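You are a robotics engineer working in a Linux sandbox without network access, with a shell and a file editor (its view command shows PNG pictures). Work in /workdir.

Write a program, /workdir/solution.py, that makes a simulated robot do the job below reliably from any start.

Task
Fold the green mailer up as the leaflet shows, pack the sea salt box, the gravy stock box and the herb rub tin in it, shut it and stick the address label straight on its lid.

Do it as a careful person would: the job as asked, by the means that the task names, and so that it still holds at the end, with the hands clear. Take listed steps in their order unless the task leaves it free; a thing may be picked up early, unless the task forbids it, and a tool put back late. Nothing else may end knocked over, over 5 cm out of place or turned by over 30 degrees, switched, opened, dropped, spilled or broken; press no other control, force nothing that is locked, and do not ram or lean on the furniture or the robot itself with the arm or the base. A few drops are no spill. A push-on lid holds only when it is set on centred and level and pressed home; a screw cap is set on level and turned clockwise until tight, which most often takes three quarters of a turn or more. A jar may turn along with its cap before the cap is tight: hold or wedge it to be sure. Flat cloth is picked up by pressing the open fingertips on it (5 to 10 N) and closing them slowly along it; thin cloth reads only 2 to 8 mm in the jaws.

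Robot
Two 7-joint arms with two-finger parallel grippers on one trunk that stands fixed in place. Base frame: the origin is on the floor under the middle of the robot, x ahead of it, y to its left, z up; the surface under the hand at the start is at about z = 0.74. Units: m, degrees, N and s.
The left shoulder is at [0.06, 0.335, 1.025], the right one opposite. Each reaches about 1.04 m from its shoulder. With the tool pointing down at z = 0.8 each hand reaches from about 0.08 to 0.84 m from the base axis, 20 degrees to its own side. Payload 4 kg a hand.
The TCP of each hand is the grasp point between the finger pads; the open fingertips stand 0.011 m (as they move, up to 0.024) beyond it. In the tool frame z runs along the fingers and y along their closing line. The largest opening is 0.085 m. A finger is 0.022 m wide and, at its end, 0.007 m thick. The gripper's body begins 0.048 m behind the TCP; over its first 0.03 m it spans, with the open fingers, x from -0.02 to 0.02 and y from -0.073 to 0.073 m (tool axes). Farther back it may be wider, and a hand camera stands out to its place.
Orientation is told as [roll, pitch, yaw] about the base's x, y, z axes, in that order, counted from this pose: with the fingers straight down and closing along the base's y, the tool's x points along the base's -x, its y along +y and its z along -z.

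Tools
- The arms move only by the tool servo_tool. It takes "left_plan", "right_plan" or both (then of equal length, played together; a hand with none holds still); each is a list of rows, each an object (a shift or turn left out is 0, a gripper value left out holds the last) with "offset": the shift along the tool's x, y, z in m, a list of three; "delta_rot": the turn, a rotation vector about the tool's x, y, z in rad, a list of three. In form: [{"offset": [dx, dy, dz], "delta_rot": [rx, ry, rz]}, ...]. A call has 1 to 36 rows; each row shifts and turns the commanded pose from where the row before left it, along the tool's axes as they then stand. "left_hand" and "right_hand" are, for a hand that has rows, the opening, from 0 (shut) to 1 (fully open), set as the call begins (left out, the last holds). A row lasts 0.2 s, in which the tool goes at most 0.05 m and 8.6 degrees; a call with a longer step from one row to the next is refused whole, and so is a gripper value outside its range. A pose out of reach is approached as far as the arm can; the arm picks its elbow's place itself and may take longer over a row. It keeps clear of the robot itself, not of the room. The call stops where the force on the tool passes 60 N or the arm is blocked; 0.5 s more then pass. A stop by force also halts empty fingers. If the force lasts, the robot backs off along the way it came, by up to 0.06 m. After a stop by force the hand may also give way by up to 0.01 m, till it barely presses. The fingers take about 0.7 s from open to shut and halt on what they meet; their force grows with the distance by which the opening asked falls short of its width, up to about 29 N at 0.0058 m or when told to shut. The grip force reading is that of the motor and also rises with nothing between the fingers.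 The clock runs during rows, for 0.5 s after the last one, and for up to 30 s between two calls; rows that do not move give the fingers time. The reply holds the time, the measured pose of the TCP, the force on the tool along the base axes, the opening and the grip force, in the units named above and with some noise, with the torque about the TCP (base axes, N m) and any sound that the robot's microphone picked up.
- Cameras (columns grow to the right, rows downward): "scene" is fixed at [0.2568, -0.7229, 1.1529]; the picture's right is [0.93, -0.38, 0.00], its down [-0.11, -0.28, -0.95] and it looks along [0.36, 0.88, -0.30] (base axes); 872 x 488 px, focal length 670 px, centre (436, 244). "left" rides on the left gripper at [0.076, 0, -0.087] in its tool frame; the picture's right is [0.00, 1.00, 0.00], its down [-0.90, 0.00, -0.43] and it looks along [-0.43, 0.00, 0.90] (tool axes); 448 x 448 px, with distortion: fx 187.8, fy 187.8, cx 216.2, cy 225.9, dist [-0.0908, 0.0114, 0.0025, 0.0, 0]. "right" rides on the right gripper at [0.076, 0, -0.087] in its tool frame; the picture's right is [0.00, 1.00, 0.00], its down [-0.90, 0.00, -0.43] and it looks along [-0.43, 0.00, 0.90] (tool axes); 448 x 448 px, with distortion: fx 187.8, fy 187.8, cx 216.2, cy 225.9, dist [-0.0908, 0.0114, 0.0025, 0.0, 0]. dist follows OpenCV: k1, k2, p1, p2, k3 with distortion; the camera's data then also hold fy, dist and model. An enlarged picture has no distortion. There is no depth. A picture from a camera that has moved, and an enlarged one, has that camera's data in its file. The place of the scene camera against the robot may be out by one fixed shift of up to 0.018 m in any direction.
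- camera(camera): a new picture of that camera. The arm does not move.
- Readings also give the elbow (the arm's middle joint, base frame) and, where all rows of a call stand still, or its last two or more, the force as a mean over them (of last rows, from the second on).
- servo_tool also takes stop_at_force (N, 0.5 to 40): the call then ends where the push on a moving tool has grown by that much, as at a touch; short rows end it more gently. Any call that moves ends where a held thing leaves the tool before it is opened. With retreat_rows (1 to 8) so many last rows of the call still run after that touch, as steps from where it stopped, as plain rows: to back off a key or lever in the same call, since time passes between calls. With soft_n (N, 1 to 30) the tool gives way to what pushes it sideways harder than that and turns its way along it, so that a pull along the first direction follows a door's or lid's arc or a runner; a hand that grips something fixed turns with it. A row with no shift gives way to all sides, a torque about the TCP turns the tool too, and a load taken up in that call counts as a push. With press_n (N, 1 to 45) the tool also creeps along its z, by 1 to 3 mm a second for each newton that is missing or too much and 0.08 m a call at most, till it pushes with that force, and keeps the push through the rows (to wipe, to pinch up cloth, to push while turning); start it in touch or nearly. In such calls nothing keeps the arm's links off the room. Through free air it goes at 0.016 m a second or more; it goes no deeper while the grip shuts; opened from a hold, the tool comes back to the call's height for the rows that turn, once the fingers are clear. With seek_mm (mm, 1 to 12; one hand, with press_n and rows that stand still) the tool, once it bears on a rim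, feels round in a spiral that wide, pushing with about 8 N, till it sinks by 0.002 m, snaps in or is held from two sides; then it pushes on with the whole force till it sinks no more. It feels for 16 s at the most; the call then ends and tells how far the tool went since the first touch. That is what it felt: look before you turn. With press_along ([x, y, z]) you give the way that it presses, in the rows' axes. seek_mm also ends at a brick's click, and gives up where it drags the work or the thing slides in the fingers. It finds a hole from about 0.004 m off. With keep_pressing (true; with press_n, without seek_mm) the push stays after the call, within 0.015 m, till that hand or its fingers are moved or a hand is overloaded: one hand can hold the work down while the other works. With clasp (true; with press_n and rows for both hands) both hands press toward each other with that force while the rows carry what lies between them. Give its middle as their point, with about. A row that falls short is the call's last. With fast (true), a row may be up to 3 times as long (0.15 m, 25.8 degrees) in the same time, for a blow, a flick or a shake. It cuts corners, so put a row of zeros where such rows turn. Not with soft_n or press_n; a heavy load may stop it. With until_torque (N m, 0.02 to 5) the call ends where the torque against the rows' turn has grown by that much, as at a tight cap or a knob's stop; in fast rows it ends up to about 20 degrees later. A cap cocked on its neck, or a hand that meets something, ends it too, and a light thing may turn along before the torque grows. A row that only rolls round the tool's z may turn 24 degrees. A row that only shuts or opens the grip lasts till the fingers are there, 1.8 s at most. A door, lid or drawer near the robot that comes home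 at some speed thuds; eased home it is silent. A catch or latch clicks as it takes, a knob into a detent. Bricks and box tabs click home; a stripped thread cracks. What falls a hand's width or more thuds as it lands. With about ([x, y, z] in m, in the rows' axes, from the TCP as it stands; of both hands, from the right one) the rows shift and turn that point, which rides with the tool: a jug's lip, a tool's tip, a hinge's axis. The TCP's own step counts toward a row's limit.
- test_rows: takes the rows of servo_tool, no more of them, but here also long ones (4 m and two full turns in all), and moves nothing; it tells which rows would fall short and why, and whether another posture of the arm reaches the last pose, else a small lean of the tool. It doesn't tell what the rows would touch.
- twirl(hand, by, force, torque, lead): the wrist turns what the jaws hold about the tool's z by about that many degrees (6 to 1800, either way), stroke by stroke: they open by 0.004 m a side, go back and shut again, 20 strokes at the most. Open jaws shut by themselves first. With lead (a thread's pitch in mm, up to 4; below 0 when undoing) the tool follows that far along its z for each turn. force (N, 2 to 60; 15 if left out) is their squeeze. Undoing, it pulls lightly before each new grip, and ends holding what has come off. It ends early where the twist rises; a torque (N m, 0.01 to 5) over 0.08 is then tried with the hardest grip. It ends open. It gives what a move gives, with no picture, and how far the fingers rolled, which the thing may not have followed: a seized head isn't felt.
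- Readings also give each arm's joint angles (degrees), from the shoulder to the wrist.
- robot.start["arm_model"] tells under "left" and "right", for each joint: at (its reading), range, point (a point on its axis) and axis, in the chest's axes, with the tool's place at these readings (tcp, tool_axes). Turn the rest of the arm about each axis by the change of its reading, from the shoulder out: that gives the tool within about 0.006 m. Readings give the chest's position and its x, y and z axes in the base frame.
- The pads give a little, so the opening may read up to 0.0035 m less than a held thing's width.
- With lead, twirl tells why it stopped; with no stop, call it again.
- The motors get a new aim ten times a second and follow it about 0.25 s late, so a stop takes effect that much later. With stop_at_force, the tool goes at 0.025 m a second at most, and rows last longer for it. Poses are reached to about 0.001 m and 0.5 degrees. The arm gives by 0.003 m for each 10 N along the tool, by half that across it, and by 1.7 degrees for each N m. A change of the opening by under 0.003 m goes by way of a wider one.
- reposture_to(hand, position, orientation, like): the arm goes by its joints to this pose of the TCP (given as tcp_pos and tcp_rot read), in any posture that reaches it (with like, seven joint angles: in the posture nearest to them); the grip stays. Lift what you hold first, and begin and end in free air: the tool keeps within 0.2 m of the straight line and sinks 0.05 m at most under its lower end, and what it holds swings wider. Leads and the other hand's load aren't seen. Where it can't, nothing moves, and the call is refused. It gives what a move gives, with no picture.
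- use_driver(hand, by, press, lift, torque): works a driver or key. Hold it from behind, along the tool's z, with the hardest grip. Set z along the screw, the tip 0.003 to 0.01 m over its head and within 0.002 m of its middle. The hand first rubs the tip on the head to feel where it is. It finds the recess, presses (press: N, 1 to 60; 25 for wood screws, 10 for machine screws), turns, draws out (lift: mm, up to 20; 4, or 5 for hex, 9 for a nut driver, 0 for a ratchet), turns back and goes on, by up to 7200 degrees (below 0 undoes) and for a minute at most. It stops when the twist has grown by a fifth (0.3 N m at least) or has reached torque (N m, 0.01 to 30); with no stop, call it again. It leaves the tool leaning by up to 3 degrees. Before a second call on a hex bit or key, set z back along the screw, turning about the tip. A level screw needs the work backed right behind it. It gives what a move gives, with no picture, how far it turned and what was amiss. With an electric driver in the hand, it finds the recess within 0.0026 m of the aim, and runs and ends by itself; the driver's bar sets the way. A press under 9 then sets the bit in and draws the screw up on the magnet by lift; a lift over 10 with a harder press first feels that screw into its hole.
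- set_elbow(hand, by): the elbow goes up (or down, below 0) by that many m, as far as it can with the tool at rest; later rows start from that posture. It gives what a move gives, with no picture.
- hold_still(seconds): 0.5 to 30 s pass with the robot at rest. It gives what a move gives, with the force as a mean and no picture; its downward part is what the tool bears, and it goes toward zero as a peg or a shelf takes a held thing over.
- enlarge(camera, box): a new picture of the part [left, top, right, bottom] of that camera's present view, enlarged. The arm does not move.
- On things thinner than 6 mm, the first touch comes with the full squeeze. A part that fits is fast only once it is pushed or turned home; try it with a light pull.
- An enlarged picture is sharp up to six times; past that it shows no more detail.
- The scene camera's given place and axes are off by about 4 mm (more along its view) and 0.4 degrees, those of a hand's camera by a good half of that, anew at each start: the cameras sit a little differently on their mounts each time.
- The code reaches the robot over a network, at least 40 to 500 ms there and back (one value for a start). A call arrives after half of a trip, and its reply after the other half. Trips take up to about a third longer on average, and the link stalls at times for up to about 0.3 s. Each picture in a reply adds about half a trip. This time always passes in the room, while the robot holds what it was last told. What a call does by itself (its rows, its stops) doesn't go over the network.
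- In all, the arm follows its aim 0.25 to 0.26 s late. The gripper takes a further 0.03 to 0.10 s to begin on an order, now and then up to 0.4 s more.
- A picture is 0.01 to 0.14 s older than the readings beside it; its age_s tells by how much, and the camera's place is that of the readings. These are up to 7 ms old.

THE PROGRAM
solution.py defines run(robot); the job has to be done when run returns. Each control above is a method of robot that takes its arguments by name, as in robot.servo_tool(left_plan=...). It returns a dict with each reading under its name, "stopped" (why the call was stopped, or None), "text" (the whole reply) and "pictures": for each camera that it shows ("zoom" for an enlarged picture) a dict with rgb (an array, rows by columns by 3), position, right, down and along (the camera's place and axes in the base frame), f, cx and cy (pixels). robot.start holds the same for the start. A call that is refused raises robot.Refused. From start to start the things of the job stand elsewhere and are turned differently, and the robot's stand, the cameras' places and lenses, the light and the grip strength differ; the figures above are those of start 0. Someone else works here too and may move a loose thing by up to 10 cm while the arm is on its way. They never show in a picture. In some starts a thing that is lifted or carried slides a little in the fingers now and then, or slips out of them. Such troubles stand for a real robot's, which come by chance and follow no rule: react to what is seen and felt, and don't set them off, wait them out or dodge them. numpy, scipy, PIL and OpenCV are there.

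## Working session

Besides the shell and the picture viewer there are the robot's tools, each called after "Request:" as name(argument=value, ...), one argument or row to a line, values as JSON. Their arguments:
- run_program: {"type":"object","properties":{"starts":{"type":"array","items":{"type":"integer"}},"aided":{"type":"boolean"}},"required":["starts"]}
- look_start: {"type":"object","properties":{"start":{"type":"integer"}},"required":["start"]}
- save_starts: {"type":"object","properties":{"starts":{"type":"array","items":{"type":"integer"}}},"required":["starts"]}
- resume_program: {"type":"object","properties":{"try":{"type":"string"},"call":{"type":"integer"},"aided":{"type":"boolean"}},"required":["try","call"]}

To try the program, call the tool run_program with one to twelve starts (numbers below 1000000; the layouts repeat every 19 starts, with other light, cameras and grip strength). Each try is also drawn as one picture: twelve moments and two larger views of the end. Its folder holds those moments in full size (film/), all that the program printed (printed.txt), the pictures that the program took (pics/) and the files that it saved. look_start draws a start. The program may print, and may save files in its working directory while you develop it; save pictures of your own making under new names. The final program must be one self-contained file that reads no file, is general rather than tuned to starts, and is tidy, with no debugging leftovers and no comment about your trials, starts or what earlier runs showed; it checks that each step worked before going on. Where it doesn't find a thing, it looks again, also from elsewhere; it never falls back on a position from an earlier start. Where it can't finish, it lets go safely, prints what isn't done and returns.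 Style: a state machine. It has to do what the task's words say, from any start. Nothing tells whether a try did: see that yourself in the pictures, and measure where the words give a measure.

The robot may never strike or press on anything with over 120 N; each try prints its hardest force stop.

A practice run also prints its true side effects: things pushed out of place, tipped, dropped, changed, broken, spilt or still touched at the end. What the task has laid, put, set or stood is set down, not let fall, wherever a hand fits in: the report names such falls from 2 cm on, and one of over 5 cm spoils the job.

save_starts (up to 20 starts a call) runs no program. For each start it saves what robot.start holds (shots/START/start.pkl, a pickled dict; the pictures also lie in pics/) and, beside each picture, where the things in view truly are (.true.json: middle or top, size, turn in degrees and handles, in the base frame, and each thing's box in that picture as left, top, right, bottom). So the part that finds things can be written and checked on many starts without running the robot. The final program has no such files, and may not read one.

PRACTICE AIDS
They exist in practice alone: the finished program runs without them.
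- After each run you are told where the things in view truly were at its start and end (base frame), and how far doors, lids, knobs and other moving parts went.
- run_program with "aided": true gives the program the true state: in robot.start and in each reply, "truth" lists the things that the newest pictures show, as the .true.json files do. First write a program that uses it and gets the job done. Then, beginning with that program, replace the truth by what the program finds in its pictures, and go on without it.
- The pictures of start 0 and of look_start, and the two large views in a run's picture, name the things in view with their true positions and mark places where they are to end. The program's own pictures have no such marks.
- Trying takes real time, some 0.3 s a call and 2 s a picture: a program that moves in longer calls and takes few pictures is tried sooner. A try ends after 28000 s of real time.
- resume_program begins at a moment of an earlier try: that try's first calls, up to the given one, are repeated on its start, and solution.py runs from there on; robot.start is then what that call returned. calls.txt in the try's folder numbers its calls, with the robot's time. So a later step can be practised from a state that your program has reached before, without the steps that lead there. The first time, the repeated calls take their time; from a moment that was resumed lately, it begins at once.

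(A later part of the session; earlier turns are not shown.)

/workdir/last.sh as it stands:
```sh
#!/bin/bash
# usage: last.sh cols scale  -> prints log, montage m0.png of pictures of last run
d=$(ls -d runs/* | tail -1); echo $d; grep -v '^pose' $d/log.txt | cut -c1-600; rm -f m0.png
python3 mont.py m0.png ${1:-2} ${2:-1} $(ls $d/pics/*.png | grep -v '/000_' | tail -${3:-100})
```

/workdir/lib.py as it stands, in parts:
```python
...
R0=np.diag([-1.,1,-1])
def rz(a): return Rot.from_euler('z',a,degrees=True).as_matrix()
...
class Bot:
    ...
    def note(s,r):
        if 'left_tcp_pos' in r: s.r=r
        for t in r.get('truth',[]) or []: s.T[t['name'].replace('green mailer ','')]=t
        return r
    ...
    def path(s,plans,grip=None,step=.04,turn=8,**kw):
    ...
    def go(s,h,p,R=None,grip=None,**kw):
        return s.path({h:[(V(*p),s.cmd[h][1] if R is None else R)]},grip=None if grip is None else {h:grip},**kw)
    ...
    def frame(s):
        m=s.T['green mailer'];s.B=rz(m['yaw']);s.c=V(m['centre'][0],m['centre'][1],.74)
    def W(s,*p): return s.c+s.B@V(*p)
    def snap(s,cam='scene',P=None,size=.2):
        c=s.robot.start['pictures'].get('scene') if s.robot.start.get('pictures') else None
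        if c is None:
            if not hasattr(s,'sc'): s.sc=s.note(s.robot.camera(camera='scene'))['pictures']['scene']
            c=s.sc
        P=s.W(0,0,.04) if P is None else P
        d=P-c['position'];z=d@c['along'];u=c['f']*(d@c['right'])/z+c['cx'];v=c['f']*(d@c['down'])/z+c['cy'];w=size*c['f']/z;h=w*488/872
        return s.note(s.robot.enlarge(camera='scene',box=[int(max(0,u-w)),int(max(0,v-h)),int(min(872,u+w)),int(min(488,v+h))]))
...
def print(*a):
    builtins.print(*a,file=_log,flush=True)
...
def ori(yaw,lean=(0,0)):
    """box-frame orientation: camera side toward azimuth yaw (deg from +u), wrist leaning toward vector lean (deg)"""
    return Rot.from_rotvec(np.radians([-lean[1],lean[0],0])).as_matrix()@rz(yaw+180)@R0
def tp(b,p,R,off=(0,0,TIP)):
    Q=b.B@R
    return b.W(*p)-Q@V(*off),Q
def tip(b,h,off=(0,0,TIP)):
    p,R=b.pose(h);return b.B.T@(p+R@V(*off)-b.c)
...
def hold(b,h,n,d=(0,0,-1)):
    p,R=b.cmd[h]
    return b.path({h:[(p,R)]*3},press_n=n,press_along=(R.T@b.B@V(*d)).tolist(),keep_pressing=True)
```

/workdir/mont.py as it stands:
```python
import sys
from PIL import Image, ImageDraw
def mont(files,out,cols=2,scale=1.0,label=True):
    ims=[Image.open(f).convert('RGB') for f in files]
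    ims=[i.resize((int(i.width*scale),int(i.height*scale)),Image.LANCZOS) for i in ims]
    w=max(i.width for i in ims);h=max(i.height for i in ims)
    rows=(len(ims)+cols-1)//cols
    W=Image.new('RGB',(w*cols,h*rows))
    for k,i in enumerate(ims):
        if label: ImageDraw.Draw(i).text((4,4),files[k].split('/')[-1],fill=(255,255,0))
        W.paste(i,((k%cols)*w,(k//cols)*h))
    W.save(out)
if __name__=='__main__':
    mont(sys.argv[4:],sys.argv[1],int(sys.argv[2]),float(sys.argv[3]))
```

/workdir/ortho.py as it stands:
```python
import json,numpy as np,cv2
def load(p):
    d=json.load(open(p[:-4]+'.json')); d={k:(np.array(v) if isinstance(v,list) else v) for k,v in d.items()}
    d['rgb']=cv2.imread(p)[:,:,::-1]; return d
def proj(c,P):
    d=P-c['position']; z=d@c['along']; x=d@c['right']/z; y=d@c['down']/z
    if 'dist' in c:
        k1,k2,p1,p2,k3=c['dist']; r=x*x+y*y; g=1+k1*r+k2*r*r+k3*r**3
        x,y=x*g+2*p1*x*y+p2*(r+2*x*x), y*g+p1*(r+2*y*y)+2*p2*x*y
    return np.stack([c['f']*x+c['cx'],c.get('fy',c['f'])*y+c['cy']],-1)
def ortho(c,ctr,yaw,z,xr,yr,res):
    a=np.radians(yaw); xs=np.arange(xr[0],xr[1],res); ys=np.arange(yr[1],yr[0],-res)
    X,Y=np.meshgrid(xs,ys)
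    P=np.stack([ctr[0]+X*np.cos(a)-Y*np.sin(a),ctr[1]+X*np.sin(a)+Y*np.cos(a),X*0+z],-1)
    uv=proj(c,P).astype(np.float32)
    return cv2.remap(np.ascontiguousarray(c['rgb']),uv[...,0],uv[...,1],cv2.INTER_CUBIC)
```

Request:
run_program(
  starts=[4],
  aided=true,
)

```text
start 4: the program ran to its end; ended at 12 s after 16 calls; force stops 0; side effects: none; picture: runs/012_start4/film.png
truly, at the start (base frame, m): green mailer middle [0.52, 0.013, 0.741], turned -88.0 degrees; sea salt box middle [0.458, 0.334, 0.749], turned -66.0 degrees; green mailer inside top [0.524, 0.013, 0.743], turned -88.0 degrees; gravy stock box middle [0.584, 0.317, 0.748], turned -162.0 degrees; herb rub tin middle [0.677, 0.42, 0.749], turned -176.0 degrees; address label middle [0.627, -0.317, 0.815], turned -104.0 degrees; green mailer right wall top middle [0.527, -0.162, 0.741], turned to 0.0 degrees (shut 90.0, open 0.0); green mailer right outer wall middle [0.526, -0.122, 0.741], turned to -0.0 degrees (shut 90.0, open 0.0); green mailer right inner wall middle [0.529, -0.201, 0.741], turned to 0.0 degrees (shut 90.0, open 0.0); green mailer right front ear middle [0.431, -0.112, 0.741], turned to -0.0 degrees (shut 90.0, open 0.0); green mailer right back ear middle [0.619, -0.104, 0.741], turned to 0.0 degrees (shut 90.0, open 0.0); label feeder middle [0.663, -0.326, 0.777], turned -104.0 degrees; green mailer front wall middle [0.425, 0.009, 0.741], turned to -0.0 degrees (shut 90.0, open 0.0); green mailer back wall middle [0.616, 0.017, 0.741], turned to -0.0 degrees (shut 90.0, open 0.0); green mailer right lid wing middle [0.714, -0.093, 0.741], turned to 0.0 degrees (shut 90.0, open 0.0); green mailer left inner wall middle [0.511, 0.227,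 0.741], turned to 0.0 degrees (shut 90.0, open 0.0)
truly, at the end (base frame, m): green mailer middle [0.52, 0.013, 0.741], turned -88.0 degrees; sea salt box middle [0.458, 0.334, 0.749], turned -66.0 degrees; green mailer inside top [0.524, 0.013, 0.743], turned -88.0 degrees; gravy stock box middle [0.584, 0.317, 0.748], turned -162.0 degrees; herb rub tin middle [0.677, 0.42, 0.749], turned -176.0 degrees; address label middle [0.627, -0.317, 0.815], turned -104.0 degrees; green mailer left outer wall middle [0.514, 0.148, 0.741], turned to -0.0 degrees (shut 90.0, open 0.0); green mailer left wall top middle [0.513, 0.188, 0.741], turned to 0.0 degrees (shut 90.0, open 0.0); green mailer right outer wall middle [0.526, -0.122, 0.741], turned to -0.0 degrees (shut 90.0, open 0.0); green mailer left front ear middle [0.421, 0.13, 0.741], turned to -0.0 degrees (shut 90.0, open 0.0); green mailer left back ear middle [0.609, 0.138, 0.741], turned to 0.0 degrees (shut 90.0, open 0.0); green mailer left inner wall middle [0.511, 0.227, 0.741], turned to 0.0 degrees (shut 90.0, open 0.0); green mailer right back ear middle [0.619, -0.104, 0.741], turned to 0.0 degrees (shut 90.0, open 0.0); green mailer right wall top middle [0.527, -0.162, 0.741], turned to 0.0 degrees (shut 90.0, open 0.0); green mailer back wall middle [0.616, 0.017, 0.741], turned to -0.0 degrees (shut 90.0, open 0.0); green mailer right front ear middle [0.431, -0.112, 0.741], turned to -0.0 degrees (shut 90.0, open 0.0)
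truly, parts that move: green mailer right wall top turns from 90 (shut) to 0 (open) degrees: 0 at the start, 0 to 0 on the way, 0 at the end; green mailer right outer wall turns from 90 (shut) to 0 (open) degrees: -0 at the start, -0 to -0 on the way, -0 at the end; green mailer right inner wall turns from 90 (shut) to 0 (open) degrees: 0 at the start, 0 to 0 on the way, 0 at the end; green mailer right front ear turns from 90 (shut) to 0 (open) degrees: -0 at the start, -0 to -0 on the way, -0 at the end; green mailer right back ear turns from 90 (shut) to 0 (open) degrees: 0 at the start, 0 to 0 on the way, 0 at the end; green mailer front wall turns from 90 (shut) to 0 (open) degrees: -0 at the start, -0 to -0 on the way, -0 at the end; green mailer back wall turns from 90 (shut) to 0 (open) degrees: -0 at the start, -0 to -0 on the way, -0 at the end; green mailer right lid wing turns from 90 (shut) to 0 (open) degrees: 0 at the start, 0 to 0 on the way, 0 at the end
```

```bash
cd /workdir; ./last.sh 2 .7
```

```text
runs/012_start4
   >> right hand out of reach, approached as far as the arm can: row 11 (row 11: joint 6, 7 at its end (1 is at the shoulder); short by 0.015 m and 8.0 degrees)
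right hand would fall short: row 6, 7, 9, 12, 15, 16, 17, 18, 19, 20, 21 (row 6: joint 6, 7 at its end (1 is at the shoulder); short by 0.011 m and 0.0 degrees; another posture of the arm reaches the last pose)
   >> right hand out of reach, approached as far as the arm can: row 7 (row 7: joint 6, 7 at its end (1 is at the shoulder); short by 0.011 m and 0.0 degrees)
 r tip [ 97.1  12.1 127.8] err [151.9  12.3  27.9] rerr 15.7 F [-0.3  0.3  0.2] o 0.085
 l tip [-102.9   -5.6  114.3] err [-22.3  -6.2  14.5] rerr 7.5 F [-0.6  0.1 -0.4] o 0.0851
[30.4, 34.0, 29.6, 103.6, -51.3, 53.9, -71.0] [-1.4, 87.4, -117.5, 83.5, 94.5, 117.4, 175.5]
   >> right hand out of reach, approached as far as the arm can: row 1 (row 1: joint 6, 7 at its end (1 is at the shoulder); short by 0.016 m and 7.0 degrees)
right hand would fall short: row 3, 7, 9, 12, 13, 15, 16, 19 (row 3: joint 6, 7 at its end (1 is at the shoulder); short by 0.01 m and 0.0 degrees; another posture of the arm reaches the last pose)
   >> right hand out of reach, approached as far as the arm can: row 2 (row 2: joint 6, 7 at its end (1 is at the shoulder); short by 0.007 m and 0.0 degrees)
 r tip [ 87.8  14.1 122.1] err [132.7  12.7  24.3] rerr 29.5 F [-0.2 -0.5  0. ] o 0.0
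 l tip [-97.1  -2.9 111.7] err [-16.6  -3.4  11.9] rerr 5.7 F [-0.7 -0.7 -0.5] o 0.0001
[30.3, 34.7, 28.8, 102.9, -51.5, 53.7, -69.5] [-0.3, 88.4, -118.0, 82.6, 95.9, 117.4, 175.4]
   >> right hand out of reach, approached as far as the arm can: row 1 (row 1: joint 7 at its end (1 is at the shoulder); short by 0.015 m and 4.0 degrees)
right hand would fall short: row 4, 5, 6, 7, 8, 9, 10, 11, 13, 14, 15, 16, 17, 19, 20, 21 (row 4: joint 7 at its end (1 is at the shoulder); short by 0.011 m and 0.0 degrees; no clear posture reaches the last pose from here; it does with the tool turned by [15.0, -4.0, 1.0] degrees about the base axes)
   >> right hand out of reach, approached as far as the arm can: row 2 (row 2: joint 7 at its end (1 is at the shoulder); short by 0.01 m and 0.0 degrees)
 r tip [ 81.2  16.1 120.6] err [136.2  14.7  20.6] rerr 16.6 F [-0.1  0.  -0.5] o 0.0
 l tip [-94.3  -2.7 108.2] err [-21.7  -3.    7. ] rerr 18.4 F [-0.1  0.3  0. ] o 0.0001
[35.8, 35.6, 31.7, 99.9, -45.5, 53.9, -76.8] [-1.9, 83.1, -109.1, 81.5, 89.3, 109.3, 175.5]
   >> right hand out of reach, approached as far as the arm can: row 1 (row 1: joint 7 at its end (1 is at the shoulder); short by 0.017 m and 4.0 degrees)
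right hand would fall short: row 3, 5, 6, 7, 8, 9, 10, 11, 12, 13, 14, 15, 16, 17, 18, 20 (row 3: joint 6, 7 at its end (1 is at the shoulder); short by 0.011 m and 0.0 degrees; another posture of the arm reaches the last pose)
   >> right hand out of reach, approached as far as the arm can: row 2 (row 2: joint 6, 7 at its end (1 is at the shoulder); short by 0.011 m and 0.0 degrees)
 r tip [ 73.1  16.7 121. ] err [128.1  15.3  21. ] rerr 16.5 F [-0.5  1.1  0.1] o 0.0
 l tip [-90.8  -2.4 106.3] err [-3.8 -2.7 11.1] rerr 20.6 F [0.1 0.5 0.1] o 0.0001
[29.2, 35.5, 27.2, 102.7, -52.4, 53.4, -66.5] [1.8, 88.6, -118.3, 80.5, 97.3, 117.6, 175.7]
```

View /workdir/m0.png

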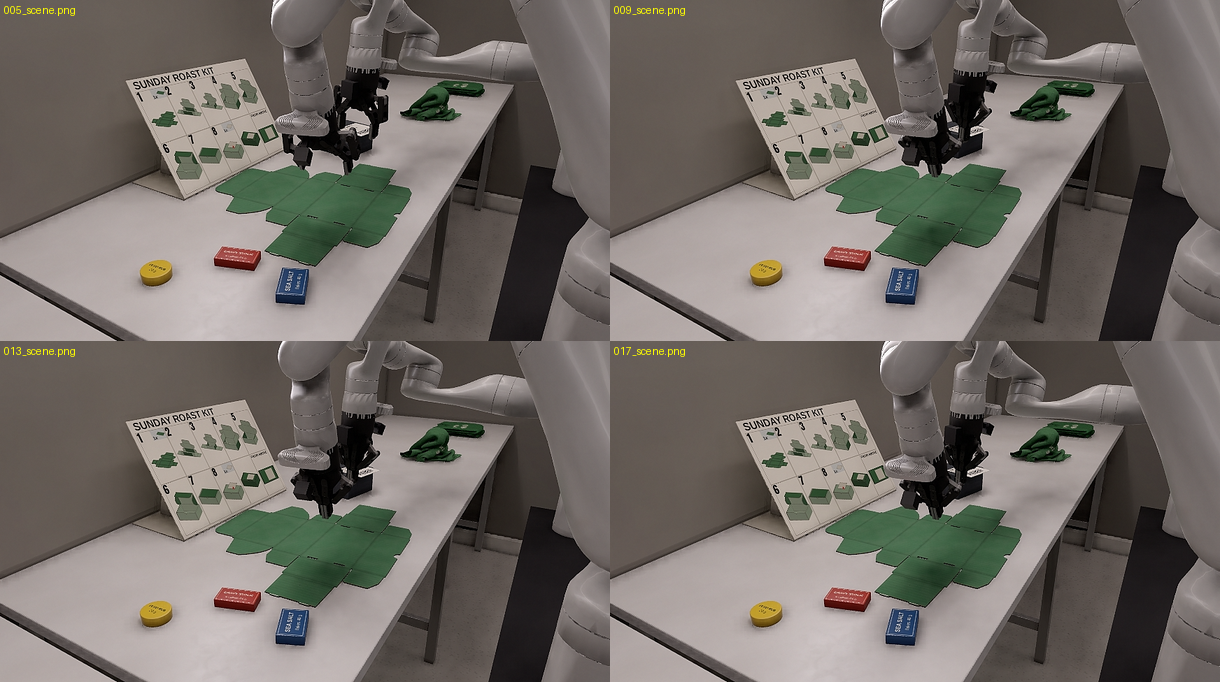

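```bash
cd /workdir
cat >> lib.py <<'E'
def unwind(b):
    pl,pr=b.cmd['left'][0],b.cmd['right'][0]
    b.path({'left':[(pl,rz(-30*i)@R0) for i in (1,2,3)],'right':[(pr,rz(-90*i)@R0) for i in (1,2,3)]})
E
cat > solution.py <<'E'
import sys,os
sys.path.insert(0,'/workdir')
from lib import *
def run(robot):
    b=Bot(robot); b.frame();unwind(b)
    RL=ori(180,(-25,0))
    RR=ori(0,(0,-3))
    s=1 if RR[1,1]<0 else -1
    F=(0,s*.0425,.011)   # inner tip edge of the finger on the -v side
    O=(0,0,.011)
    b.path({'left':[tp(b,(-.06,.0,.05),RL,O)],'right':[tp(b,(.05,-.14,.03),RR,F)]},grip={'left':1,'right':1})
    def press(v):
        b.go('left',*tp(b,(-.06,v,.015),RL,O));b.go('left',*tp(b,(-.06,v,-.01),RL,O),stop_at_force=4)
        hold(b,'left',30)
    press(0)
    def s_(t): print(t,(tip(b,'right',F)*1e3).round(1),(b.B.T@b.F('right')).round(1),b.r['right_opening'],b.T['front wall']['now'],b.T['green mailer']['centre'],b.T['green mailer']['tilt'])
    b.go('right',*tp(b,(.05,-.14,.008),RR,F));b.go('right',*tp(b,(.05,-.14,-.005),RR,F),step=.003,stop_at_force=3);s_('touch')
    z=tip(b,'right',F)[2]-.0012
    b.go('right',*tp(b,(.05,-.14,z),RR,F))
    b.go('right',*tp(b,(.05,-.126,z),RR,F),step=.003);s_('push')
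    def at(a,r=None):
        A=np.radians(a)
        if r is None: r=np.interp(a,[0,30,50,90],[.067,.069,.073,.073])
        if a<=90: return tp(b,(.05,-.059-r*np.cos(A)-.0015*np.sin(A),z+r*np.sin(A)-np.interp(a,[20,60],[0,.01])),RR,F)
        return tp(b,(.05,-.059-.063*np.cos(A)-.0015*np.sin(A),.0015+.063*np.sin(A)+.0015*np.cos(A-np.pi)),RR,F)
    def arc(a0,a1,r=None):
        b.path({'right':[at(a,r) for a in np.linspace(a0,a1,int(abs(a1-a0)/5)+2)]});b.note(robot.hold_still(seconds=1));s_(a1)
    arc(0,5);arc(5,10);arc(10,15);arc(15,30);arc(30,45)
    print(b.r['left_joint angles'],b.r['right_joint angles'])
    if b.T['front wall']['now']<20: return
    arc(45,70);arc(70,20,.078);arc(20,90,.075);arc(90,30,.078)
    b.snap(P=b.W(0,-.04,.03),size=.2)
    b.go('left',b.cmd['left'][0]+[0,0,.015]);b.go('left',*tp(b,(-.08,.04,.02),RL),grip=0)
    b.go('left',*tp(b,(-.08,.045,0),RL),stop_at_force=4);hold(b,'left',25)
    for a in (110,130,150):
        arc(30,a,.075);b.snap(P=b.W(0,-.04,.03),size=.2);arc(a,30,.078)
    b.note(robot.hold_still(seconds=20));s_('later')
E
```

```text
(no output)
```

Request:
run_program(
  starts=[4],
  aided=true,
)

```text
start 4: the program ran to its end; ended at 35 s after 19 calls; force stops 0; side effects: kit box is still touched; picture: runs/013_start4/film.png
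truly, at the start (base frame, m): green mailer middle [0.52, 0.013, 0.741], turned -88.0 degrees; sea salt box middle [0.458, 0.334, 0.749], turned -66.0 degrees; green mailer inside top [0.524, 0.013, 0.743], turned -88.0 degrees; gravy stock box middle [0.584, 0.317, 0.748], turned -162.0 degrees; herb rub tin middle [0.677, 0.42, 0.749], turned -176.0 degrees; address label middle [0.627, -0.317, 0.815], turned -104.0 degrees; green mailer right wall top middle [0.527, -0.162, 0.741], turned to 0.0 degrees (shut 90.0, open 0.0); green mailer right outer wall middle [0.526, -0.122, 0.741], turned to -0.0 degrees (shut 90.0, open 0.0); green mailer right inner wall middle [0.529, -0.201, 0.741], turned to 0.0 degrees (shut 90.0, open 0.0); green mailer right front ear middle [0.431, -0.112, 0.741], turned to -0.0 degrees (shut 90.0, open 0.0); green mailer right back ear middle [0.619, -0.104, 0.741], turned to 0.0 degrees (shut 90.0, open 0.0); label feeder middle [0.663, -0.326, 0.777], turned -104.0 degrees; green mailer front wall middle [0.425, 0.009, 0.741], turned to -0.0 degrees (shut 90.0, open 0.0); green mailer back wall middle [0.616, 0.017, 0.741], turned to -0.0 degrees (shut 90.0, open 0.0); green mailer right lid wing middle [0.714, -0.093, 0.741], turned to 0.0 degrees (shut 90.0, open 0.0); green mailer left inner wall middle [0.511, 0.227, 0.741], turned to 0.0 degrees (shut 90.0, open 0.0)
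truly, at the end (base frame, m): green mailer middle [0.522, 0.012, 0.741], turned -87.0 degrees; sea salt box middle [0.458, 0.334, 0.749], turned -66.0 degrees; green mailer inside top [0.526, 0.013, 0.743], turned -87.0 degrees; gravy stock box middle [0.584, 0.317, 0.748], turned -162.0 degrees; herb rub tin middle [0.677, 0.42, 0.749], turned -176.0 degrees; address label middle [0.627, -0.317, 0.815], turned -104.0 degrees; green mailer left outer wall middle [0.515, 0.147, 0.741], turned to 0.0 degrees (shut 90.0, open 0.0); green mailer front wall middle [0.427, 0.008, 0.741], turned to 0.0 degrees (shut 90.0, open 0.0); green mailer right front ear middle [0.434, -0.114, 0.742], turned to 0.1 degrees (shut 90.0, open 0.0); green mailer left back ear middle [0.61, 0.138, 0.742], turned to 0.0 degrees (shut 90.0, open 0.0); green mailer left wall top middle [0.513, 0.187, 0.742], turned to -0.0 degrees (shut 90.0, open 0.0); green mailer left front ear middle [0.422, 0.129, 0.742], turned to 0.0 degrees (shut 90.0, open 0.0); green mailer back wall middle [0.618, 0.017, 0.741], turned to 0.0 degrees (shut 90.0, open 0.0); green mailer right outer wall middle [0.529, -0.122, 0.742], turned to 0.2 degrees (shut 90.0, open 0.0); green mailer left inner wall middle [0.511, 0.226, 0.742], turned to -0.0 degrees (shut 90.0, open 0.0); green mailer right wall top middle [0.531, -0.162, 0.742], turned to -0.0 degrees (shut 90.0, open 0.0)
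truly, parts that move: green mailer right wall top turns from 90 (shut) to 0 (open) degrees: 0 at the start, 0 to 0 on the way, -0 at the end; green mailer right outer wall turns from 90 (shut) to 0 (open) degrees: -0 at the start, -0 to 0.2 on the way, 0.2 at the end; green mailer right inner wall turns from 90 (shut) to 0 (open) degrees: 0 at the start, 0 to 0 on the way, 0 at the end; green mailer right front ear turns from 90 (shut) to 0 (open) degrees: -0 at the start, -0 to 0.1 on the way, 0.1 at the end; green mailer right back ear turns from 90 (shut) to 0 (open) degrees: 0 at the start, 0 to 0 on the way, 0 at the end; green mailer front wall turns from 90 (shut) to 0 (open) degrees: -0 at the start, -0 to 11.4 on the way, 0 at the end; green mailer back wall turns from 90 (shut) to 0 (open) degrees: -0 at the start, -0 to -0 on the way, 0 at the end; green mailer right lid wing turns from 90 (shut) to 0 (open) degrees: 0 at the start, 0 to 0 on the way, 0 at the end
```

```bash
cd /workdir; ./last.sh 2 .7
```

```text
runs/013_start4
touch [  48.3 -141.2    0.2] [ 0.5 -1.2 -0.7] 0.085 0.0 [0.52, 0.013, 0.741] 0
push [  50.4 -130.5   -0. ] [-0.2 -8.1  4.4] 0.0857 0.0 [0.52, 0.013, 0.741] 0
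5 [  51.5 -129.1    3.7] [-0.1 -4.7 -0.2] 0.085 3.1 [0.521, 0.013, 0.741] 0
10 [  51.7 -128.5    8.9] [-0.  -4.2 -1.1] 0.085 7.1 [0.522, 0.013, 0.741] 0
15 [  51.8 -127.    14.7] [-0.  -4.2 -2.2] 0.085 11.4 [0.522, 0.012, 0.741] 0
30 [  50.  -118.5   30.8] [-0.7  0.1  0.3] 0.085 0.0 [0.522, 0.012, 0.741] 0
45 [  49.7 -110.1   42.7] [-0.8 -0.4 -0.5] 0.085 0.0 [0.522, 0.012, 0.741] 0
[27.3, 48.9, 19.9, 102.4, -65.5, 43.7, -52.6] [48.3, 41.0, 16.8, 99.9, -14.9, 38.7, -112.3]Traceback (most recent call last):
  File "/workdir/mont.py", line 14, in <module>
    mont(sys.argv[4:],sys.argv[1],int(sys.argv[2]),float(sys.argv[3]))
    ~~~~^^^^^^^^^^^^^^^^^^^^^^^^^^^^^^^^^^^^^^^^^^^^^^^^^^^^^^^^^^^^^^
  File "/workdir/mont.py", line 6, in mont
    w=max(i.width for i in ims);h=max(i.height for i in ims)
ValueError: max() iterable argument is empty
```

```bash
cd /workdir; sed -i 's/-.126,z/-.122,z/; s/\[.067,.069,.073,.073\]/[.063,.065,.072,.073]/; s/hold(b,.left.,30)/hold(b,"left",40)/; s/arc(15,30);arc(30,45)/arc(15,20);arc(20,25);arc(25,30);arc(30,37);arc(37,45)/' solution.py
```

```text
(no output)
```

Request:
run_program(
  starts=[4],
  aided=true,
)

```text
start 4: the program ran to its end; ended at 42 s after 25 calls; force stops 0; side effects: kit box is still touched; picture: runs/014_start4/film.png
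truly, at the start (base frame, m): green mailer middle [0.52, 0.013, 0.741], turned -88.0 degrees; sea salt box middle [0.458, 0.334, 0.749], turned -66.0 degrees; green mailer inside top [0.524, 0.013, 0.743], turned -88.0 degrees; gravy stock box middle [0.584, 0.317, 0.748], turned -162.0 degrees; herb rub tin middle [0.677, 0.42, 0.749], turned -176.0 degrees; address label middle [0.627, -0.317, 0.815], turned -104.0 degrees; green mailer right wall top middle [0.527, -0.162, 0.741], turned to 0.0 degrees (shut 90.0, open 0.0); green mailer right outer wall middle [0.526, -0.122, 0.741], turned to -0.0 degrees (shut 90.0, open 0.0); green mailer right inner wall middle [0.529, -0.201, 0.741], turned to 0.0 degrees (shut 90.0, open 0.0); green mailer right front ear middle [0.431, -0.112, 0.741], turned to -0.0 degrees (shut 90.0, open 0.0); green mailer right back ear middle [0.619, -0.104, 0.741], turned to 0.0 degrees (shut 90.0, open 0.0); label feeder middle [0.663, -0.326, 0.777], turned -104.0 degrees; green mailer front wall middle [0.425, 0.009, 0.741], turned to -0.0 degrees (shut 90.0, open 0.0); green mailer back wall middle [0.616, 0.017, 0.741], turned to -0.0 degrees (shut 90.0, open 0.0); green mailer right lid wing middle [0.714, -0.093, 0.741], turned to 0.0 degrees (shut 90.0, open 0.0); green mailer left inner wall middle [0.511, 0.227, 0.741], turned to 0.0 degrees (shut 90.0, open 0.0)
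truly, at the end (base frame, m): green mailer middle [0.524, 0.012, 0.741], turned -87.0 degrees; sea salt box middle [0.458, 0.334, 0.749], turned -66.0 degrees; green mailer inside top [0.528, 0.013, 0.743], turned -87.0 degrees; gravy stock box middle [0.584, 0.317, 0.748], turned -162.0 degrees; herb rub tin middle [0.677, 0.42, 0.749], turned -176.0 degrees; address label middle [0.627, -0.317, 0.815], turned -104.0 degrees; green mailer left outer wall middle [0.516, 0.147, 0.742], turned to 0.0 degrees (shut 90.0, open 0.0); green mailer front wall middle [0.43, 0.007, 0.747], turned to 8.9 degrees (shut 90.0, open 0.0); green mailer right front ear middle [0.438, -0.114, 0.747], turned to -0.0 degrees (shut 90.0, open 0.0); green mailer left back ear middle [0.611, 0.139, 0.742], turned to 0.0 degrees (shut 90.0, open 0.0); green mailer left wall top middle [0.514, 0.187, 0.742], turned to -0.0 degrees (shut 90.0, open 0.0); green mailer left front ear middle [0.424, 0.128, 0.747], turned to 0.0 degrees (shut 90.0, open 0.0); green mailer back wall middle [0.62, 0.018, 0.742], turned to 0.0 degrees (shut 90.0, open 0.0); green mailer right outer wall middle [0.532, -0.122, 0.742], turned to 0.6 degrees (shut 90.0, open 0.0); green mailer left inner wall middle [0.512, 0.226, 0.742], turned to -0.0 degrees (shut 90.0, open 0.0); green mailer right wall top middle [0.535, -0.162, 0.742], turned to -0.1 degrees (shut 90.0, open 0.0)
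truly, parts that move: green mailer right wall top turns from 90 (shut) to 0 (open) degrees: 0 at the start, -0.1 to 0 on the way, -0.1 at the end; green mailer right outer wall turns from 90 (shut) to 0 (open) degrees: -0 at the start, -0 to 0.6 on the way, 0.6 at the end; green mailer right inner wall turns from 90 (shut) to 0 (open) degrees: 0 at the start, 0 to 0 on the way, 0 at the end; green mailer right front ear turns from 90 (shut) to 0 (open) degrees: -0 at the start, -0 to -0 on the way, -0 at the end; green mailer right back ear turns from 90 (shut) to 0 (open) degrees: 0 at the start, 0 to 0 on the way, 0 at the end; green mailer front wall turns from 90 (shut) to 0 (open) degrees: -0 at the start, -0 to 26.7 on the way, 8.9 at the end; green mailer back wall turns from 90 (shut) to 0 (open) degrees: -0 at the start, -0 to -0 on the way, 0 at the end; green mailer right lid wing turns from 90 (shut) to 0 (open) degrees: 0 at the start, 0 to 0 on the way, 0 at the end
```

```bash
cd /workdir; ./last.sh 2 .7 2>/dev/null
```

```text
runs/014_start4
touch [  48.8 -141.7    0. ] [ 0.8 -0.6  0. ] 0.085 0.0 [0.52, 0.013, 0.741] 0
push [  51.7 -128.8   -0. ] [  0.3 -12.3   5.3] 0.0855 0.0 [0.522, 0.013, 0.741] 0
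5 [  52.7 -127.1    2.8] [ 1.1 -9.2 -0.5] 0.0855 2.2 [0.523, 0.013, 0.741] 0
10 [  52.9 -126.3    8.8] [ 0.9 -8.3 -0.9] 0.0854 7.0 [0.523, 0.013, 0.741] 0
15 [  52.9 -125.    13.6] [ 1.7 -7.3 -0.4] 0.0854 10.9 [0.524, 0.013, 0.741] 0
20 [  53.  -123.5   19.5] [ 2.1 -6.5 -1. ] 0.0849 15.5 [0.524, 0.012, 0.741] 0
25 [  52.6 -122.3   22.6] [ 2.9 -8.7  0.1] 0.0858 18.2 [0.524, 0.012, 0.741] 0
30 [  52.9 -120.5   27.3] [ 2.3 -8.5  0.8] 0.0858 22.1 [0.524, 0.012, 0.741] 0
37 [  52.9 -117.9   32.5] [ 1.3 -7.3 -0.2] 0.0858 26.7 [0.524, 0.012, 0.741] 0
45 [  51.2 -109.    42.9] [ 0.5 -0.3  0.2] 0.0854 8.9 [0.524, 0.012, 0.741] 0
[27.3, 49.0, 19.8, 102.1, -65.4, 43.6, -53.2] [48.0, 40.9, 16.7, 99.9, -14.8, 38.6, -112.0]
```

```bash
cd /workdir
python3 - <<'E'
s=open('solution.py').read()
s=s.replace("[0,30,50,90],[.063,.065,.072,.073]","[0,30,60,90],[.063,.063,.066,.068]").replace("[20,60],[0,.01]","[45,75],[0,.01]")
s=s.replace("arc(0,5);arc(5,10);arc(10,15);arc(15,20);arc(20,25);arc(25,30);arc(30,37);arc(37,45)","arc(0,30);arc(30,45);arc(45,60)")
s=s.replace("arc(45,70);arc(70,20,.078);arc(20,90,.075);arc(90,30,.078)","arc(60,75);b.frame();arc(75,30,.078);arc(30,90,.073);arc(90,40,.078)")
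s=s.replace("arc(30,a,.075);","arc(40,a,.073);").replace("arc(a,30,.078)","arc(a,40,.078)")
open('solution.py','w').write(s)
E
```

```text
(no output)
```

Request:
run_program(
  starts=[4],
  aided=true,
)

```text
start 4: the program ran to its end; ended at 110 s after 44 calls; force stops 0; side effects: kit box is still touched; picture: runs/015_start4/film.png
truly, at the start (base frame, m): green mailer middle [0.52, 0.013, 0.741], turned -88.0 degrees; sea salt box middle [0.458, 0.334, 0.749], turned -66.0 degrees; green mailer inside top [0.524, 0.013, 0.743], turned -88.0 degrees; gravy stock box middle [0.584, 0.317, 0.748], turned -162.0 degrees; herb rub tin middle [0.677, 0.42, 0.749], turned -176.0 degrees; address label middle [0.627, -0.317, 0.815], turned -104.0 degrees; green mailer right wall top middle [0.527, -0.162, 0.741], turned to 0.0 degrees (shut 90.0, open 0.0); green mailer right outer wall middle [0.526, -0.122, 0.741], turned to -0.0 degrees (shut 90.0, open 0.0); green mailer right inner wall middle [0.529, -0.201, 0.741], turned to 0.0 degrees (shut 90.0, open 0.0); green mailer right front ear middle [0.431, -0.112, 0.741], turned to -0.0 degrees (shut 90.0, open 0.0); green mailer right back ear middle [0.619, -0.104, 0.741], turned to 0.0 degrees (shut 90.0, open 0.0); label feeder middle [0.663, -0.326, 0.777], turned -104.0 degrees; green mailer front wall middle [0.425, 0.009, 0.741], turned to -0.0 degrees (shut 90.0, open 0.0); green mailer back wall middle [0.616, 0.017, 0.741], turned to -0.0 degrees (shut 90.0, open 0.0); green mailer right lid wing middle [0.714, -0.093, 0.741], turned to 0.0 degrees (shut 90.0, open 0.0); green mailer left inner wall middle [0.511, 0.227, 0.741], turned to 0.0 degrees (shut 90.0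, open 0.0)
truly, at the end (base frame, m): green mailer middle [0.524, 0.015, 0.741], turned -87.0 degrees; sea salt box middle [0.458, 0.334, 0.749], turned -66.0 degrees; green mailer inside top [0.528, 0.015, 0.743], turned -87.0 degrees; gravy stock box middle [0.584, 0.317, 0.748], turned -162.0 degrees; herb rub tin middle [0.677, 0.42, 0.749], turned -176.0 degrees; address label middle [0.627, -0.317, 0.815], turned -104.0 degrees; green mailer front wall middle [0.435, 0.01, 0.761], turned to 32.6 degrees (shut 90.0, open 0.0); green mailer left back ear middle [0.612, 0.141, 0.742], turned to 0.1 degrees (shut 90.0, open 0.0); green mailer left outer wall middle [0.517, 0.15, 0.742], turned to 0.0 degrees (shut 90.0, open 0.0); green mailer right front ear middle [0.442, -0.111, 0.76], turned to -0.0 degrees (shut 90.0, open 0.0); green mailer back wall middle [0.62, 0.02, 0.741], turned to 0.0 degrees (shut 90.0, open 0.0); green mailer left wall top middle [0.515, 0.189, 0.742], turned to -0.0 degrees (shut 90.0, open 0.0); green mailer right outer wall middle [0.531, -0.12, 0.742], turned to 0.0 degrees (shut 90.0, open 0.0); green mailer left front ear middle [0.429, 0.132, 0.76], turned to 0.0 degrees (shut 90.0, open 0.0); green mailer left inner wall middle [0.513, 0.229, 0.742], turned to -0.0 degrees (shut 90.0, open 0.0); green mailer left lid wing middle [0.707, 0.139, 0.742], turned to 0.0 degrees (shut 90.0, open 0.0)
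truly, parts that move: green mailer right wall top turns from 90 (shut) to 0 (open) degrees: 0 at the start, -0.1 to 0 on the way, -0.1 at the end; green mailer right outer wall turns from 90 (shut) to 0 (open) degrees: -0 at the start, -0 to 0.6 on the way, 0 at the end; green mailer right inner wall turns from 90 (shut) to 0 (open) degrees: 0 at the start, 0 to 0 on the way, 0 at the end; green mailer right front ear turns from 90 (shut) to 0 (open) degrees: -0 at the start, -0 to -0 on the way, -0 at the end; green mailer right back ear turns from 90 (shut) to 0 (open) degrees: 0 at the start, 0 to 0.1 on the way, 0.1 at the end; green mailer front wall turns from 90 (shut) to 0 (open) degrees: -0 at the start, -0 to 65.5 on the way, 32.6 at the end; green mailer back wall turns from 90 (shut) to 0 (open) degrees: -0 at the start, -0 to -0 on the way, 0 at the end; green mailer right lid wing turns from 90 (shut) to 0 (open) degrees: 0 at the start, 0 to 0 on the way, 0 at the end
```

```bash
cd /workdir; ./last.sh 2 .7 2>/dev/null
```

```text
runs/015_start4
touch [  48.  -140.9    0.1] [-0.3  0.  -0.5] 0.085 0.0 [0.52, 0.013, 0.741] 0
push [  51.3 -128.8   -0.4] [ -0.1 -12.    5.9] 0.086 0.0 [0.522, 0.013, 0.741] 0
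30 [  52.7 -120.3   29.1] [ 1.6 -9.8  0.1] 0.086 23.9 [0.523, 0.012, 0.741] 0
45 [  52.4 -110.    45.7] [ 2.4 -9.7  4.4] 0.086 39.0 [0.524, 0.012, 0.741] 0
60 [ 52.1 -99.9  55.5] [  3.4 -12.6  11. ] 0.086 50.1 [0.524, 0.012, 0.741] 0
[27.4, 49.1, 20.0, 102.2, -65.4, 43.7, -53.2] [46.5, 41.3, 16.6, 95.8, -14.5, 44.0, -110.9]
75 [ 51.8 -83.3  66. ] [  6.7 -13.9  22. ] 0.086 65.5 [0.524, 0.012, 0.741] 0
30 [  52.  -125.8   37.9] [ 0.7  0.3 -0.6] 0.0854 33.3 [0.524, 0.012, 0.741] 0
90 [ 51.9 -59.3  61.5] [ 0.7 -0.1  0.7] 0.0854 33.3 [0.524, 0.012, 0.741] 0
40 [  51.3 -119.6   48.5] [ 0.4 -0.2  0.7] 0.0854 33.3 [0.524, 0.012, 0.741] 0
   stopped: stopped in row 2 (left hand): the held thing left the tool; the commanded pose is now the measu
110 [ 52.  -39.2  61.4] [-0.5 -0.1 -0.5] 0.0854 32.6 [0.523, 0.015, 0.741] 0
40 [  51.6 -119.4   50.1] [ 0.6  0.8 -0.4] 0.0854 32.6 [0.523, 0.015, 0.741] 0
130 [ 51.8 -19.7  50.1] [-0.2 -0.1 -0.2] 0.0854 32.6 [0.523, 0.015, 0.741] 0
40 [  51.9 -119.4   48.7] [ 0.3 -0.6  0.6] 0.0854 32.6 [0.523, 0.015, 0.741] 0
150 [50.1 -3.7 33.1] [-0.4 -0.4  0.3] 0.0854 32.6 [0.524, 0.015, 0.741] 0
40 [  51.  -119.1   49.7] [-0.4  0.   0.2] 0.0854 32.6 [0.524, 0.015, 0.741] 0
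later [  51.  -119.1   49.7] [ 0.2 -0.7 -0.4] 0.0854 32.6 [0.524, 0.015, 0.741] 0
```

View /workdir/m0.png

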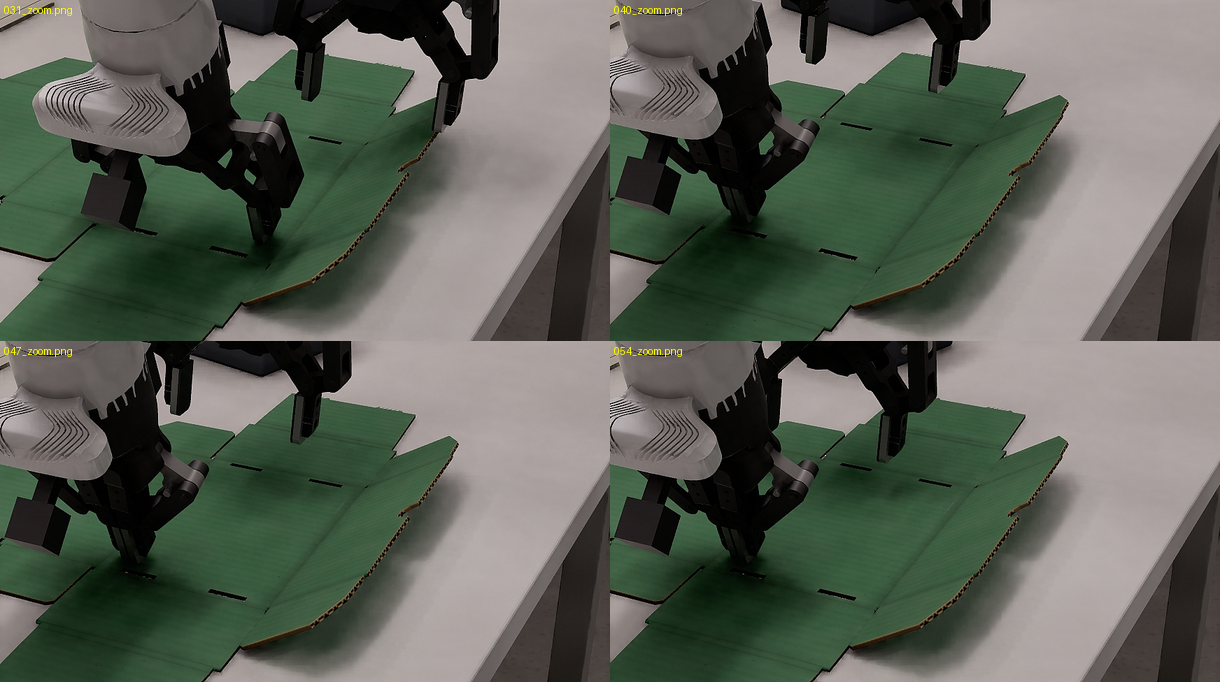

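```bash
cd /workdir; cat > solution.py <<'E'
import sys,os
sys.path.insert(0,'/workdir')
from lib import *
def run(robot):
    b=Bot(robot); b.note(robot.camera(camera='scene'));b.frame()
    RR=ori(0,(0,-3))
    s=1 if RR[1,1]<0 else -1
    F=(0,s*.0425,.011)
    def s_(t): print(t,(tip(b,'right',F)*1e3).round(1),(b.B.T@b.F('right')).round(1),b.r['right_opening'],b.T['front wall']['now'],b.T['green mailer']['centre'],b.T['green mailer']['tilt'])
    def at(a,r):
        A=np.radians(a);return tp(b,(.05,-.059-r*np.cos(A),.0015+r*np.sin(A)-np.interp(a,[0,60,90],[.012,.015,.012])*np.interp(a,[90,150],[1,.3])),RR,F)
    def arc(a0,a1,r):
        b.path({'right':[at(a,r) for a in np.linspace(a0,a1,int(abs(a1-a0)/5)+2)]});b.note(robot.hold_still(seconds=1));s_(a1)
    lo=30
    for a in (90,105,120,135,150,165):
        b.go('right',*at(lo,.085));b.go('right',*at(lo,.074))
        arc(lo,a,.073);arc(a,a-55,.075);lo=a-55
    b.note(robot.hold_still(seconds=20));s_('later')
E
grep -n "" runs/015_start4/calls.txt | sed -n 24,34p
```

```text
24:24 47.5 s enlarge
25:25 48.4 s servo_tool
26:26 49.7 s servo_tool
27:27 50.7 s servo_tool
28:28 51.9 s servo_tool
29:29 55.7 s servo_tool
30:30 57.3 s hold_still
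31:31 57.4 s enlarge
32:32 61.2 s servo_tool
33:33 62.8 s hold_still
34:34 67.5 s servo_tool
```

Request:
resume_program(
  try="runs/015_start4",
  call=43,
  aided=true,
)

```text
start 4: the program ran to its end; ended at 184 s after 38 calls; force stops 0; side effects: kit box is still touched; kit box front is still touched; picture: runs/016_start4/film.png
truly, at the start (base frame, m): green mailer middle [0.52, 0.013, 0.741], turned -88.0 degrees; sea salt box middle [0.458, 0.334, 0.749], turned -66.0 degrees; green mailer inside top [0.524, 0.013, 0.743], turned -88.0 degrees; gravy stock box middle [0.584, 0.317, 0.748], turned -162.0 degrees; herb rub tin middle [0.677, 0.42, 0.749], turned -176.0 degrees; address label middle [0.627, -0.317, 0.815], turned -104.0 degrees; green mailer right wall top middle [0.527, -0.162, 0.741], turned to 0.0 degrees (shut 90.0, open 0.0); green mailer right outer wall middle [0.526, -0.122, 0.741], turned to -0.0 degrees (shut 90.0, open 0.0); green mailer right inner wall middle [0.529, -0.201, 0.741], turned to 0.0 degrees (shut 90.0, open 0.0); green mailer right front ear middle [0.431, -0.112, 0.741], turned to -0.0 degrees (shut 90.0, open 0.0); green mailer right back ear middle [0.619, -0.104, 0.741], turned to 0.0 degrees (shut 90.0, open 0.0); label feeder middle [0.663, -0.326, 0.777], turned -104.0 degrees; green mailer front wall middle [0.425, 0.009, 0.741], turned to -0.0 degrees (shut 90.0, open 0.0); green mailer back wall middle [0.616, 0.017, 0.741], turned to -0.0 degrees (shut 90.0, open 0.0); green mailer right lid wing middle [0.714, -0.093, 0.741], turned to 0.0 degrees (shut 90.0, open 0.0); green mailer left inner wall middle [0.511, 0.227, 0.741], turned to 0.0 degrees (shut 90.0, open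 0.0)
truly, at the end (base frame, m): green mailer middle [0.531, 0.012, 0.741], turned -84.0 degrees; sea salt box middle [0.458, 0.334, 0.749], turned -66.0 degrees; green mailer inside top [0.535, 0.012, 0.743], turned -84.0 degrees; gravy stock box middle [0.584, 0.317, 0.748], turned -162.0 degrees; herb rub tin middle [0.677, 0.42, 0.749], turned -176.0 degrees; address label middle [0.627, -0.317, 0.815], turned -104.0 degrees; green mailer left back ear middle [0.611, 0.143, 0.742], turned to 0.1 degrees (shut 90.0, open 0.0); green mailer left outer wall middle [0.516, 0.146, 0.742], turned to 0.0 degrees (shut 90.0, open 0.0); green mailer front wall middle [0.482, 0.006, 0.776], turned to 105.5 degrees (shut 90.0, open 0.0); green mailer right front ear middle [0.479, -0.111, 0.78], turned to -37.0 degrees (shut 90.0, open 0.0); green mailer back wall middle [0.626, 0.022, 0.741], turned to 0.0 degrees (shut 90.0, open 0.0); green mailer left wall top middle [0.512, 0.186, 0.742], turned to -0.0 degrees (shut 90.0, open 0.0); green mailer left front ear middle [0.454, 0.12, 0.78], turned to -37.0 degrees (shut 90.0, open 0.0); green mailer right outer wall middle [0.546, -0.122, 0.742], turned to 0.0 degrees (shut 90.0, open 0.0); green mailer left inner wall middle [0.507, 0.225, 0.742], turned to -0.0 degrees (shut 90.0, open 0.0); green mailer right back ear middle [0.638, -0.099, 0.742], turned to 0.1 degrees (shut 90.0, open 0.0)
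truly, parts that move: green mailer right wall top turns from 90 (shut) to 0 (open) degrees: 0 at the start, -0.1 to 0 on the way, -0.1 at the end; green mailer right outer wall turns from 90 (shut) to 0 (open) degrees: -0 at the start, -0 to 0.6 on the way, 0 at the end; green mailer right inner wall turns from 90 (shut) to 0 (open) degrees: 0 at the start, 0 to 0 on the way, 0 at the end; green mailer right front ear turns from 90 (shut) to 0 (open) degrees: -0 at the start, -73.6 to -0 on the way, -37 at the end; green mailer right back ear turns from 90 (shut) to 0 (open) degrees: 0 at the start, 0 to 0.1 on the way, 0.1 at the end; green mailer front wall turns from 90 (shut) to 0 (open) degrees: -0 at the start, -0 to 160.1 on the way, 105.5 at the end; green mailer back wall turns from 90 (shut) to 0 (open) degrees: -0 at the start, -0 to -0 on the way, 0 at the end; green mailer right lid wing turns from 90 (shut) to 0 (open) degrees: 0 at the start, 0 to 0 on the way, 0 at the end
```

```bash
cd /workdir; ./last.sh 2 .7 2>/dev/null
```

```text
runs/016_start4
90 [ 52.1 -59.4  62.8] [ 1.1 -2.6  0. ] 0.085 86.5 [0.527, 0.013, 0.741] 0
35 [  50.3 -121.2   31.2] [ 0.5 -0.8 -0.6] 0.085 45.0 [0.527, 0.013, 0.741] 0
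105 [ 49.5 -40.6  62.4] [-1.1 -3.2  0. ] 0.085 102.6 [0.528, 0.013, 0.741] 0
50 [  50.6 -107.9   43.8] [-0.4 -0.1  0.2] 0.085 54.8 [0.528, 0.013, 0.741] 0
120 [ 49.4 -23.3  56.3] [-0.9 -1.8  0.9] 0.085 118.8 [0.528, 0.013, 0.741] 0
65 [ 50.3 -90.1  54.9] [-0.  -0.7  0. ] 0.085 64.5 [0.528, 0.013, 0.741] 0
135 [49.8 -8.4 46.7] [-0.7 -3.5  0. ] 0.085 133.8 [0.529, 0.012, 0.741] 0
80 [ 50.  -72.1  62. ] [-0.6 -0.5  0.3] 0.085 74.3 [0.53, 0.012, 0.741] 0
150 [49.5  1.2 37.4] [-0.  -7.7  5.4] 0.0856 145.3 [0.53, 0.012, 0.741] 0
95 [ 49.5 -52.5  64.5] [-0.9 -1.   0.4] 0.0852 89.5 [0.531, 0.012, 0.741] 0
165 [50.1 10.5 23.5] [-0.9 -4.2 10. ] 0.0855 160.1 [0.531, 0.012, 0.741] 0
110 [ 50.4 -33.9  63.3] [ 0.4 -0.  -0.2] 0.0853 105.6 [0.531, 0.012, 0.741] 0
later [ 50.4 -33.8  63.3] [0.3 0.2 0.6] 0.0853 105.5 [0.531, 0.012, 0.741] 0
```

```bash
cd /workdir
cat > lay.py <<'E'
from ortho import *
import pickle
ims=[]
for i in range(19):
    s=pickle.load(open(f'shots/{i}/start.pkl','rb'))
    o=ortho(s['pictures']['scene'],[0.6,0],-90,.74,(-.65,.65),(-.4,.45),.003).copy()
    for x in (.3,.4,.5,.8,.9): 
        y=int((1.05-x)/.003); cv2.line(o,(0,y),(12,y),(255,0,0),1); cv2.line(o,(200,y),(230,y),(255,0,0),1)
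    cv2.putText(o,str(i),(5,20),0,.7,(255,255,0),2); ims.append(o)
ims.append(ims[0]*0)
cv2.imwrite('m1.png',np.vstack([np.hstack(ims[k:k+4]) for k in range(0,20,4)])[:,:,::-1])
E
python3 lay.py; python3 -c "import mujoco; print(mujoco.__version__)"
```

```text
3.10.0
```

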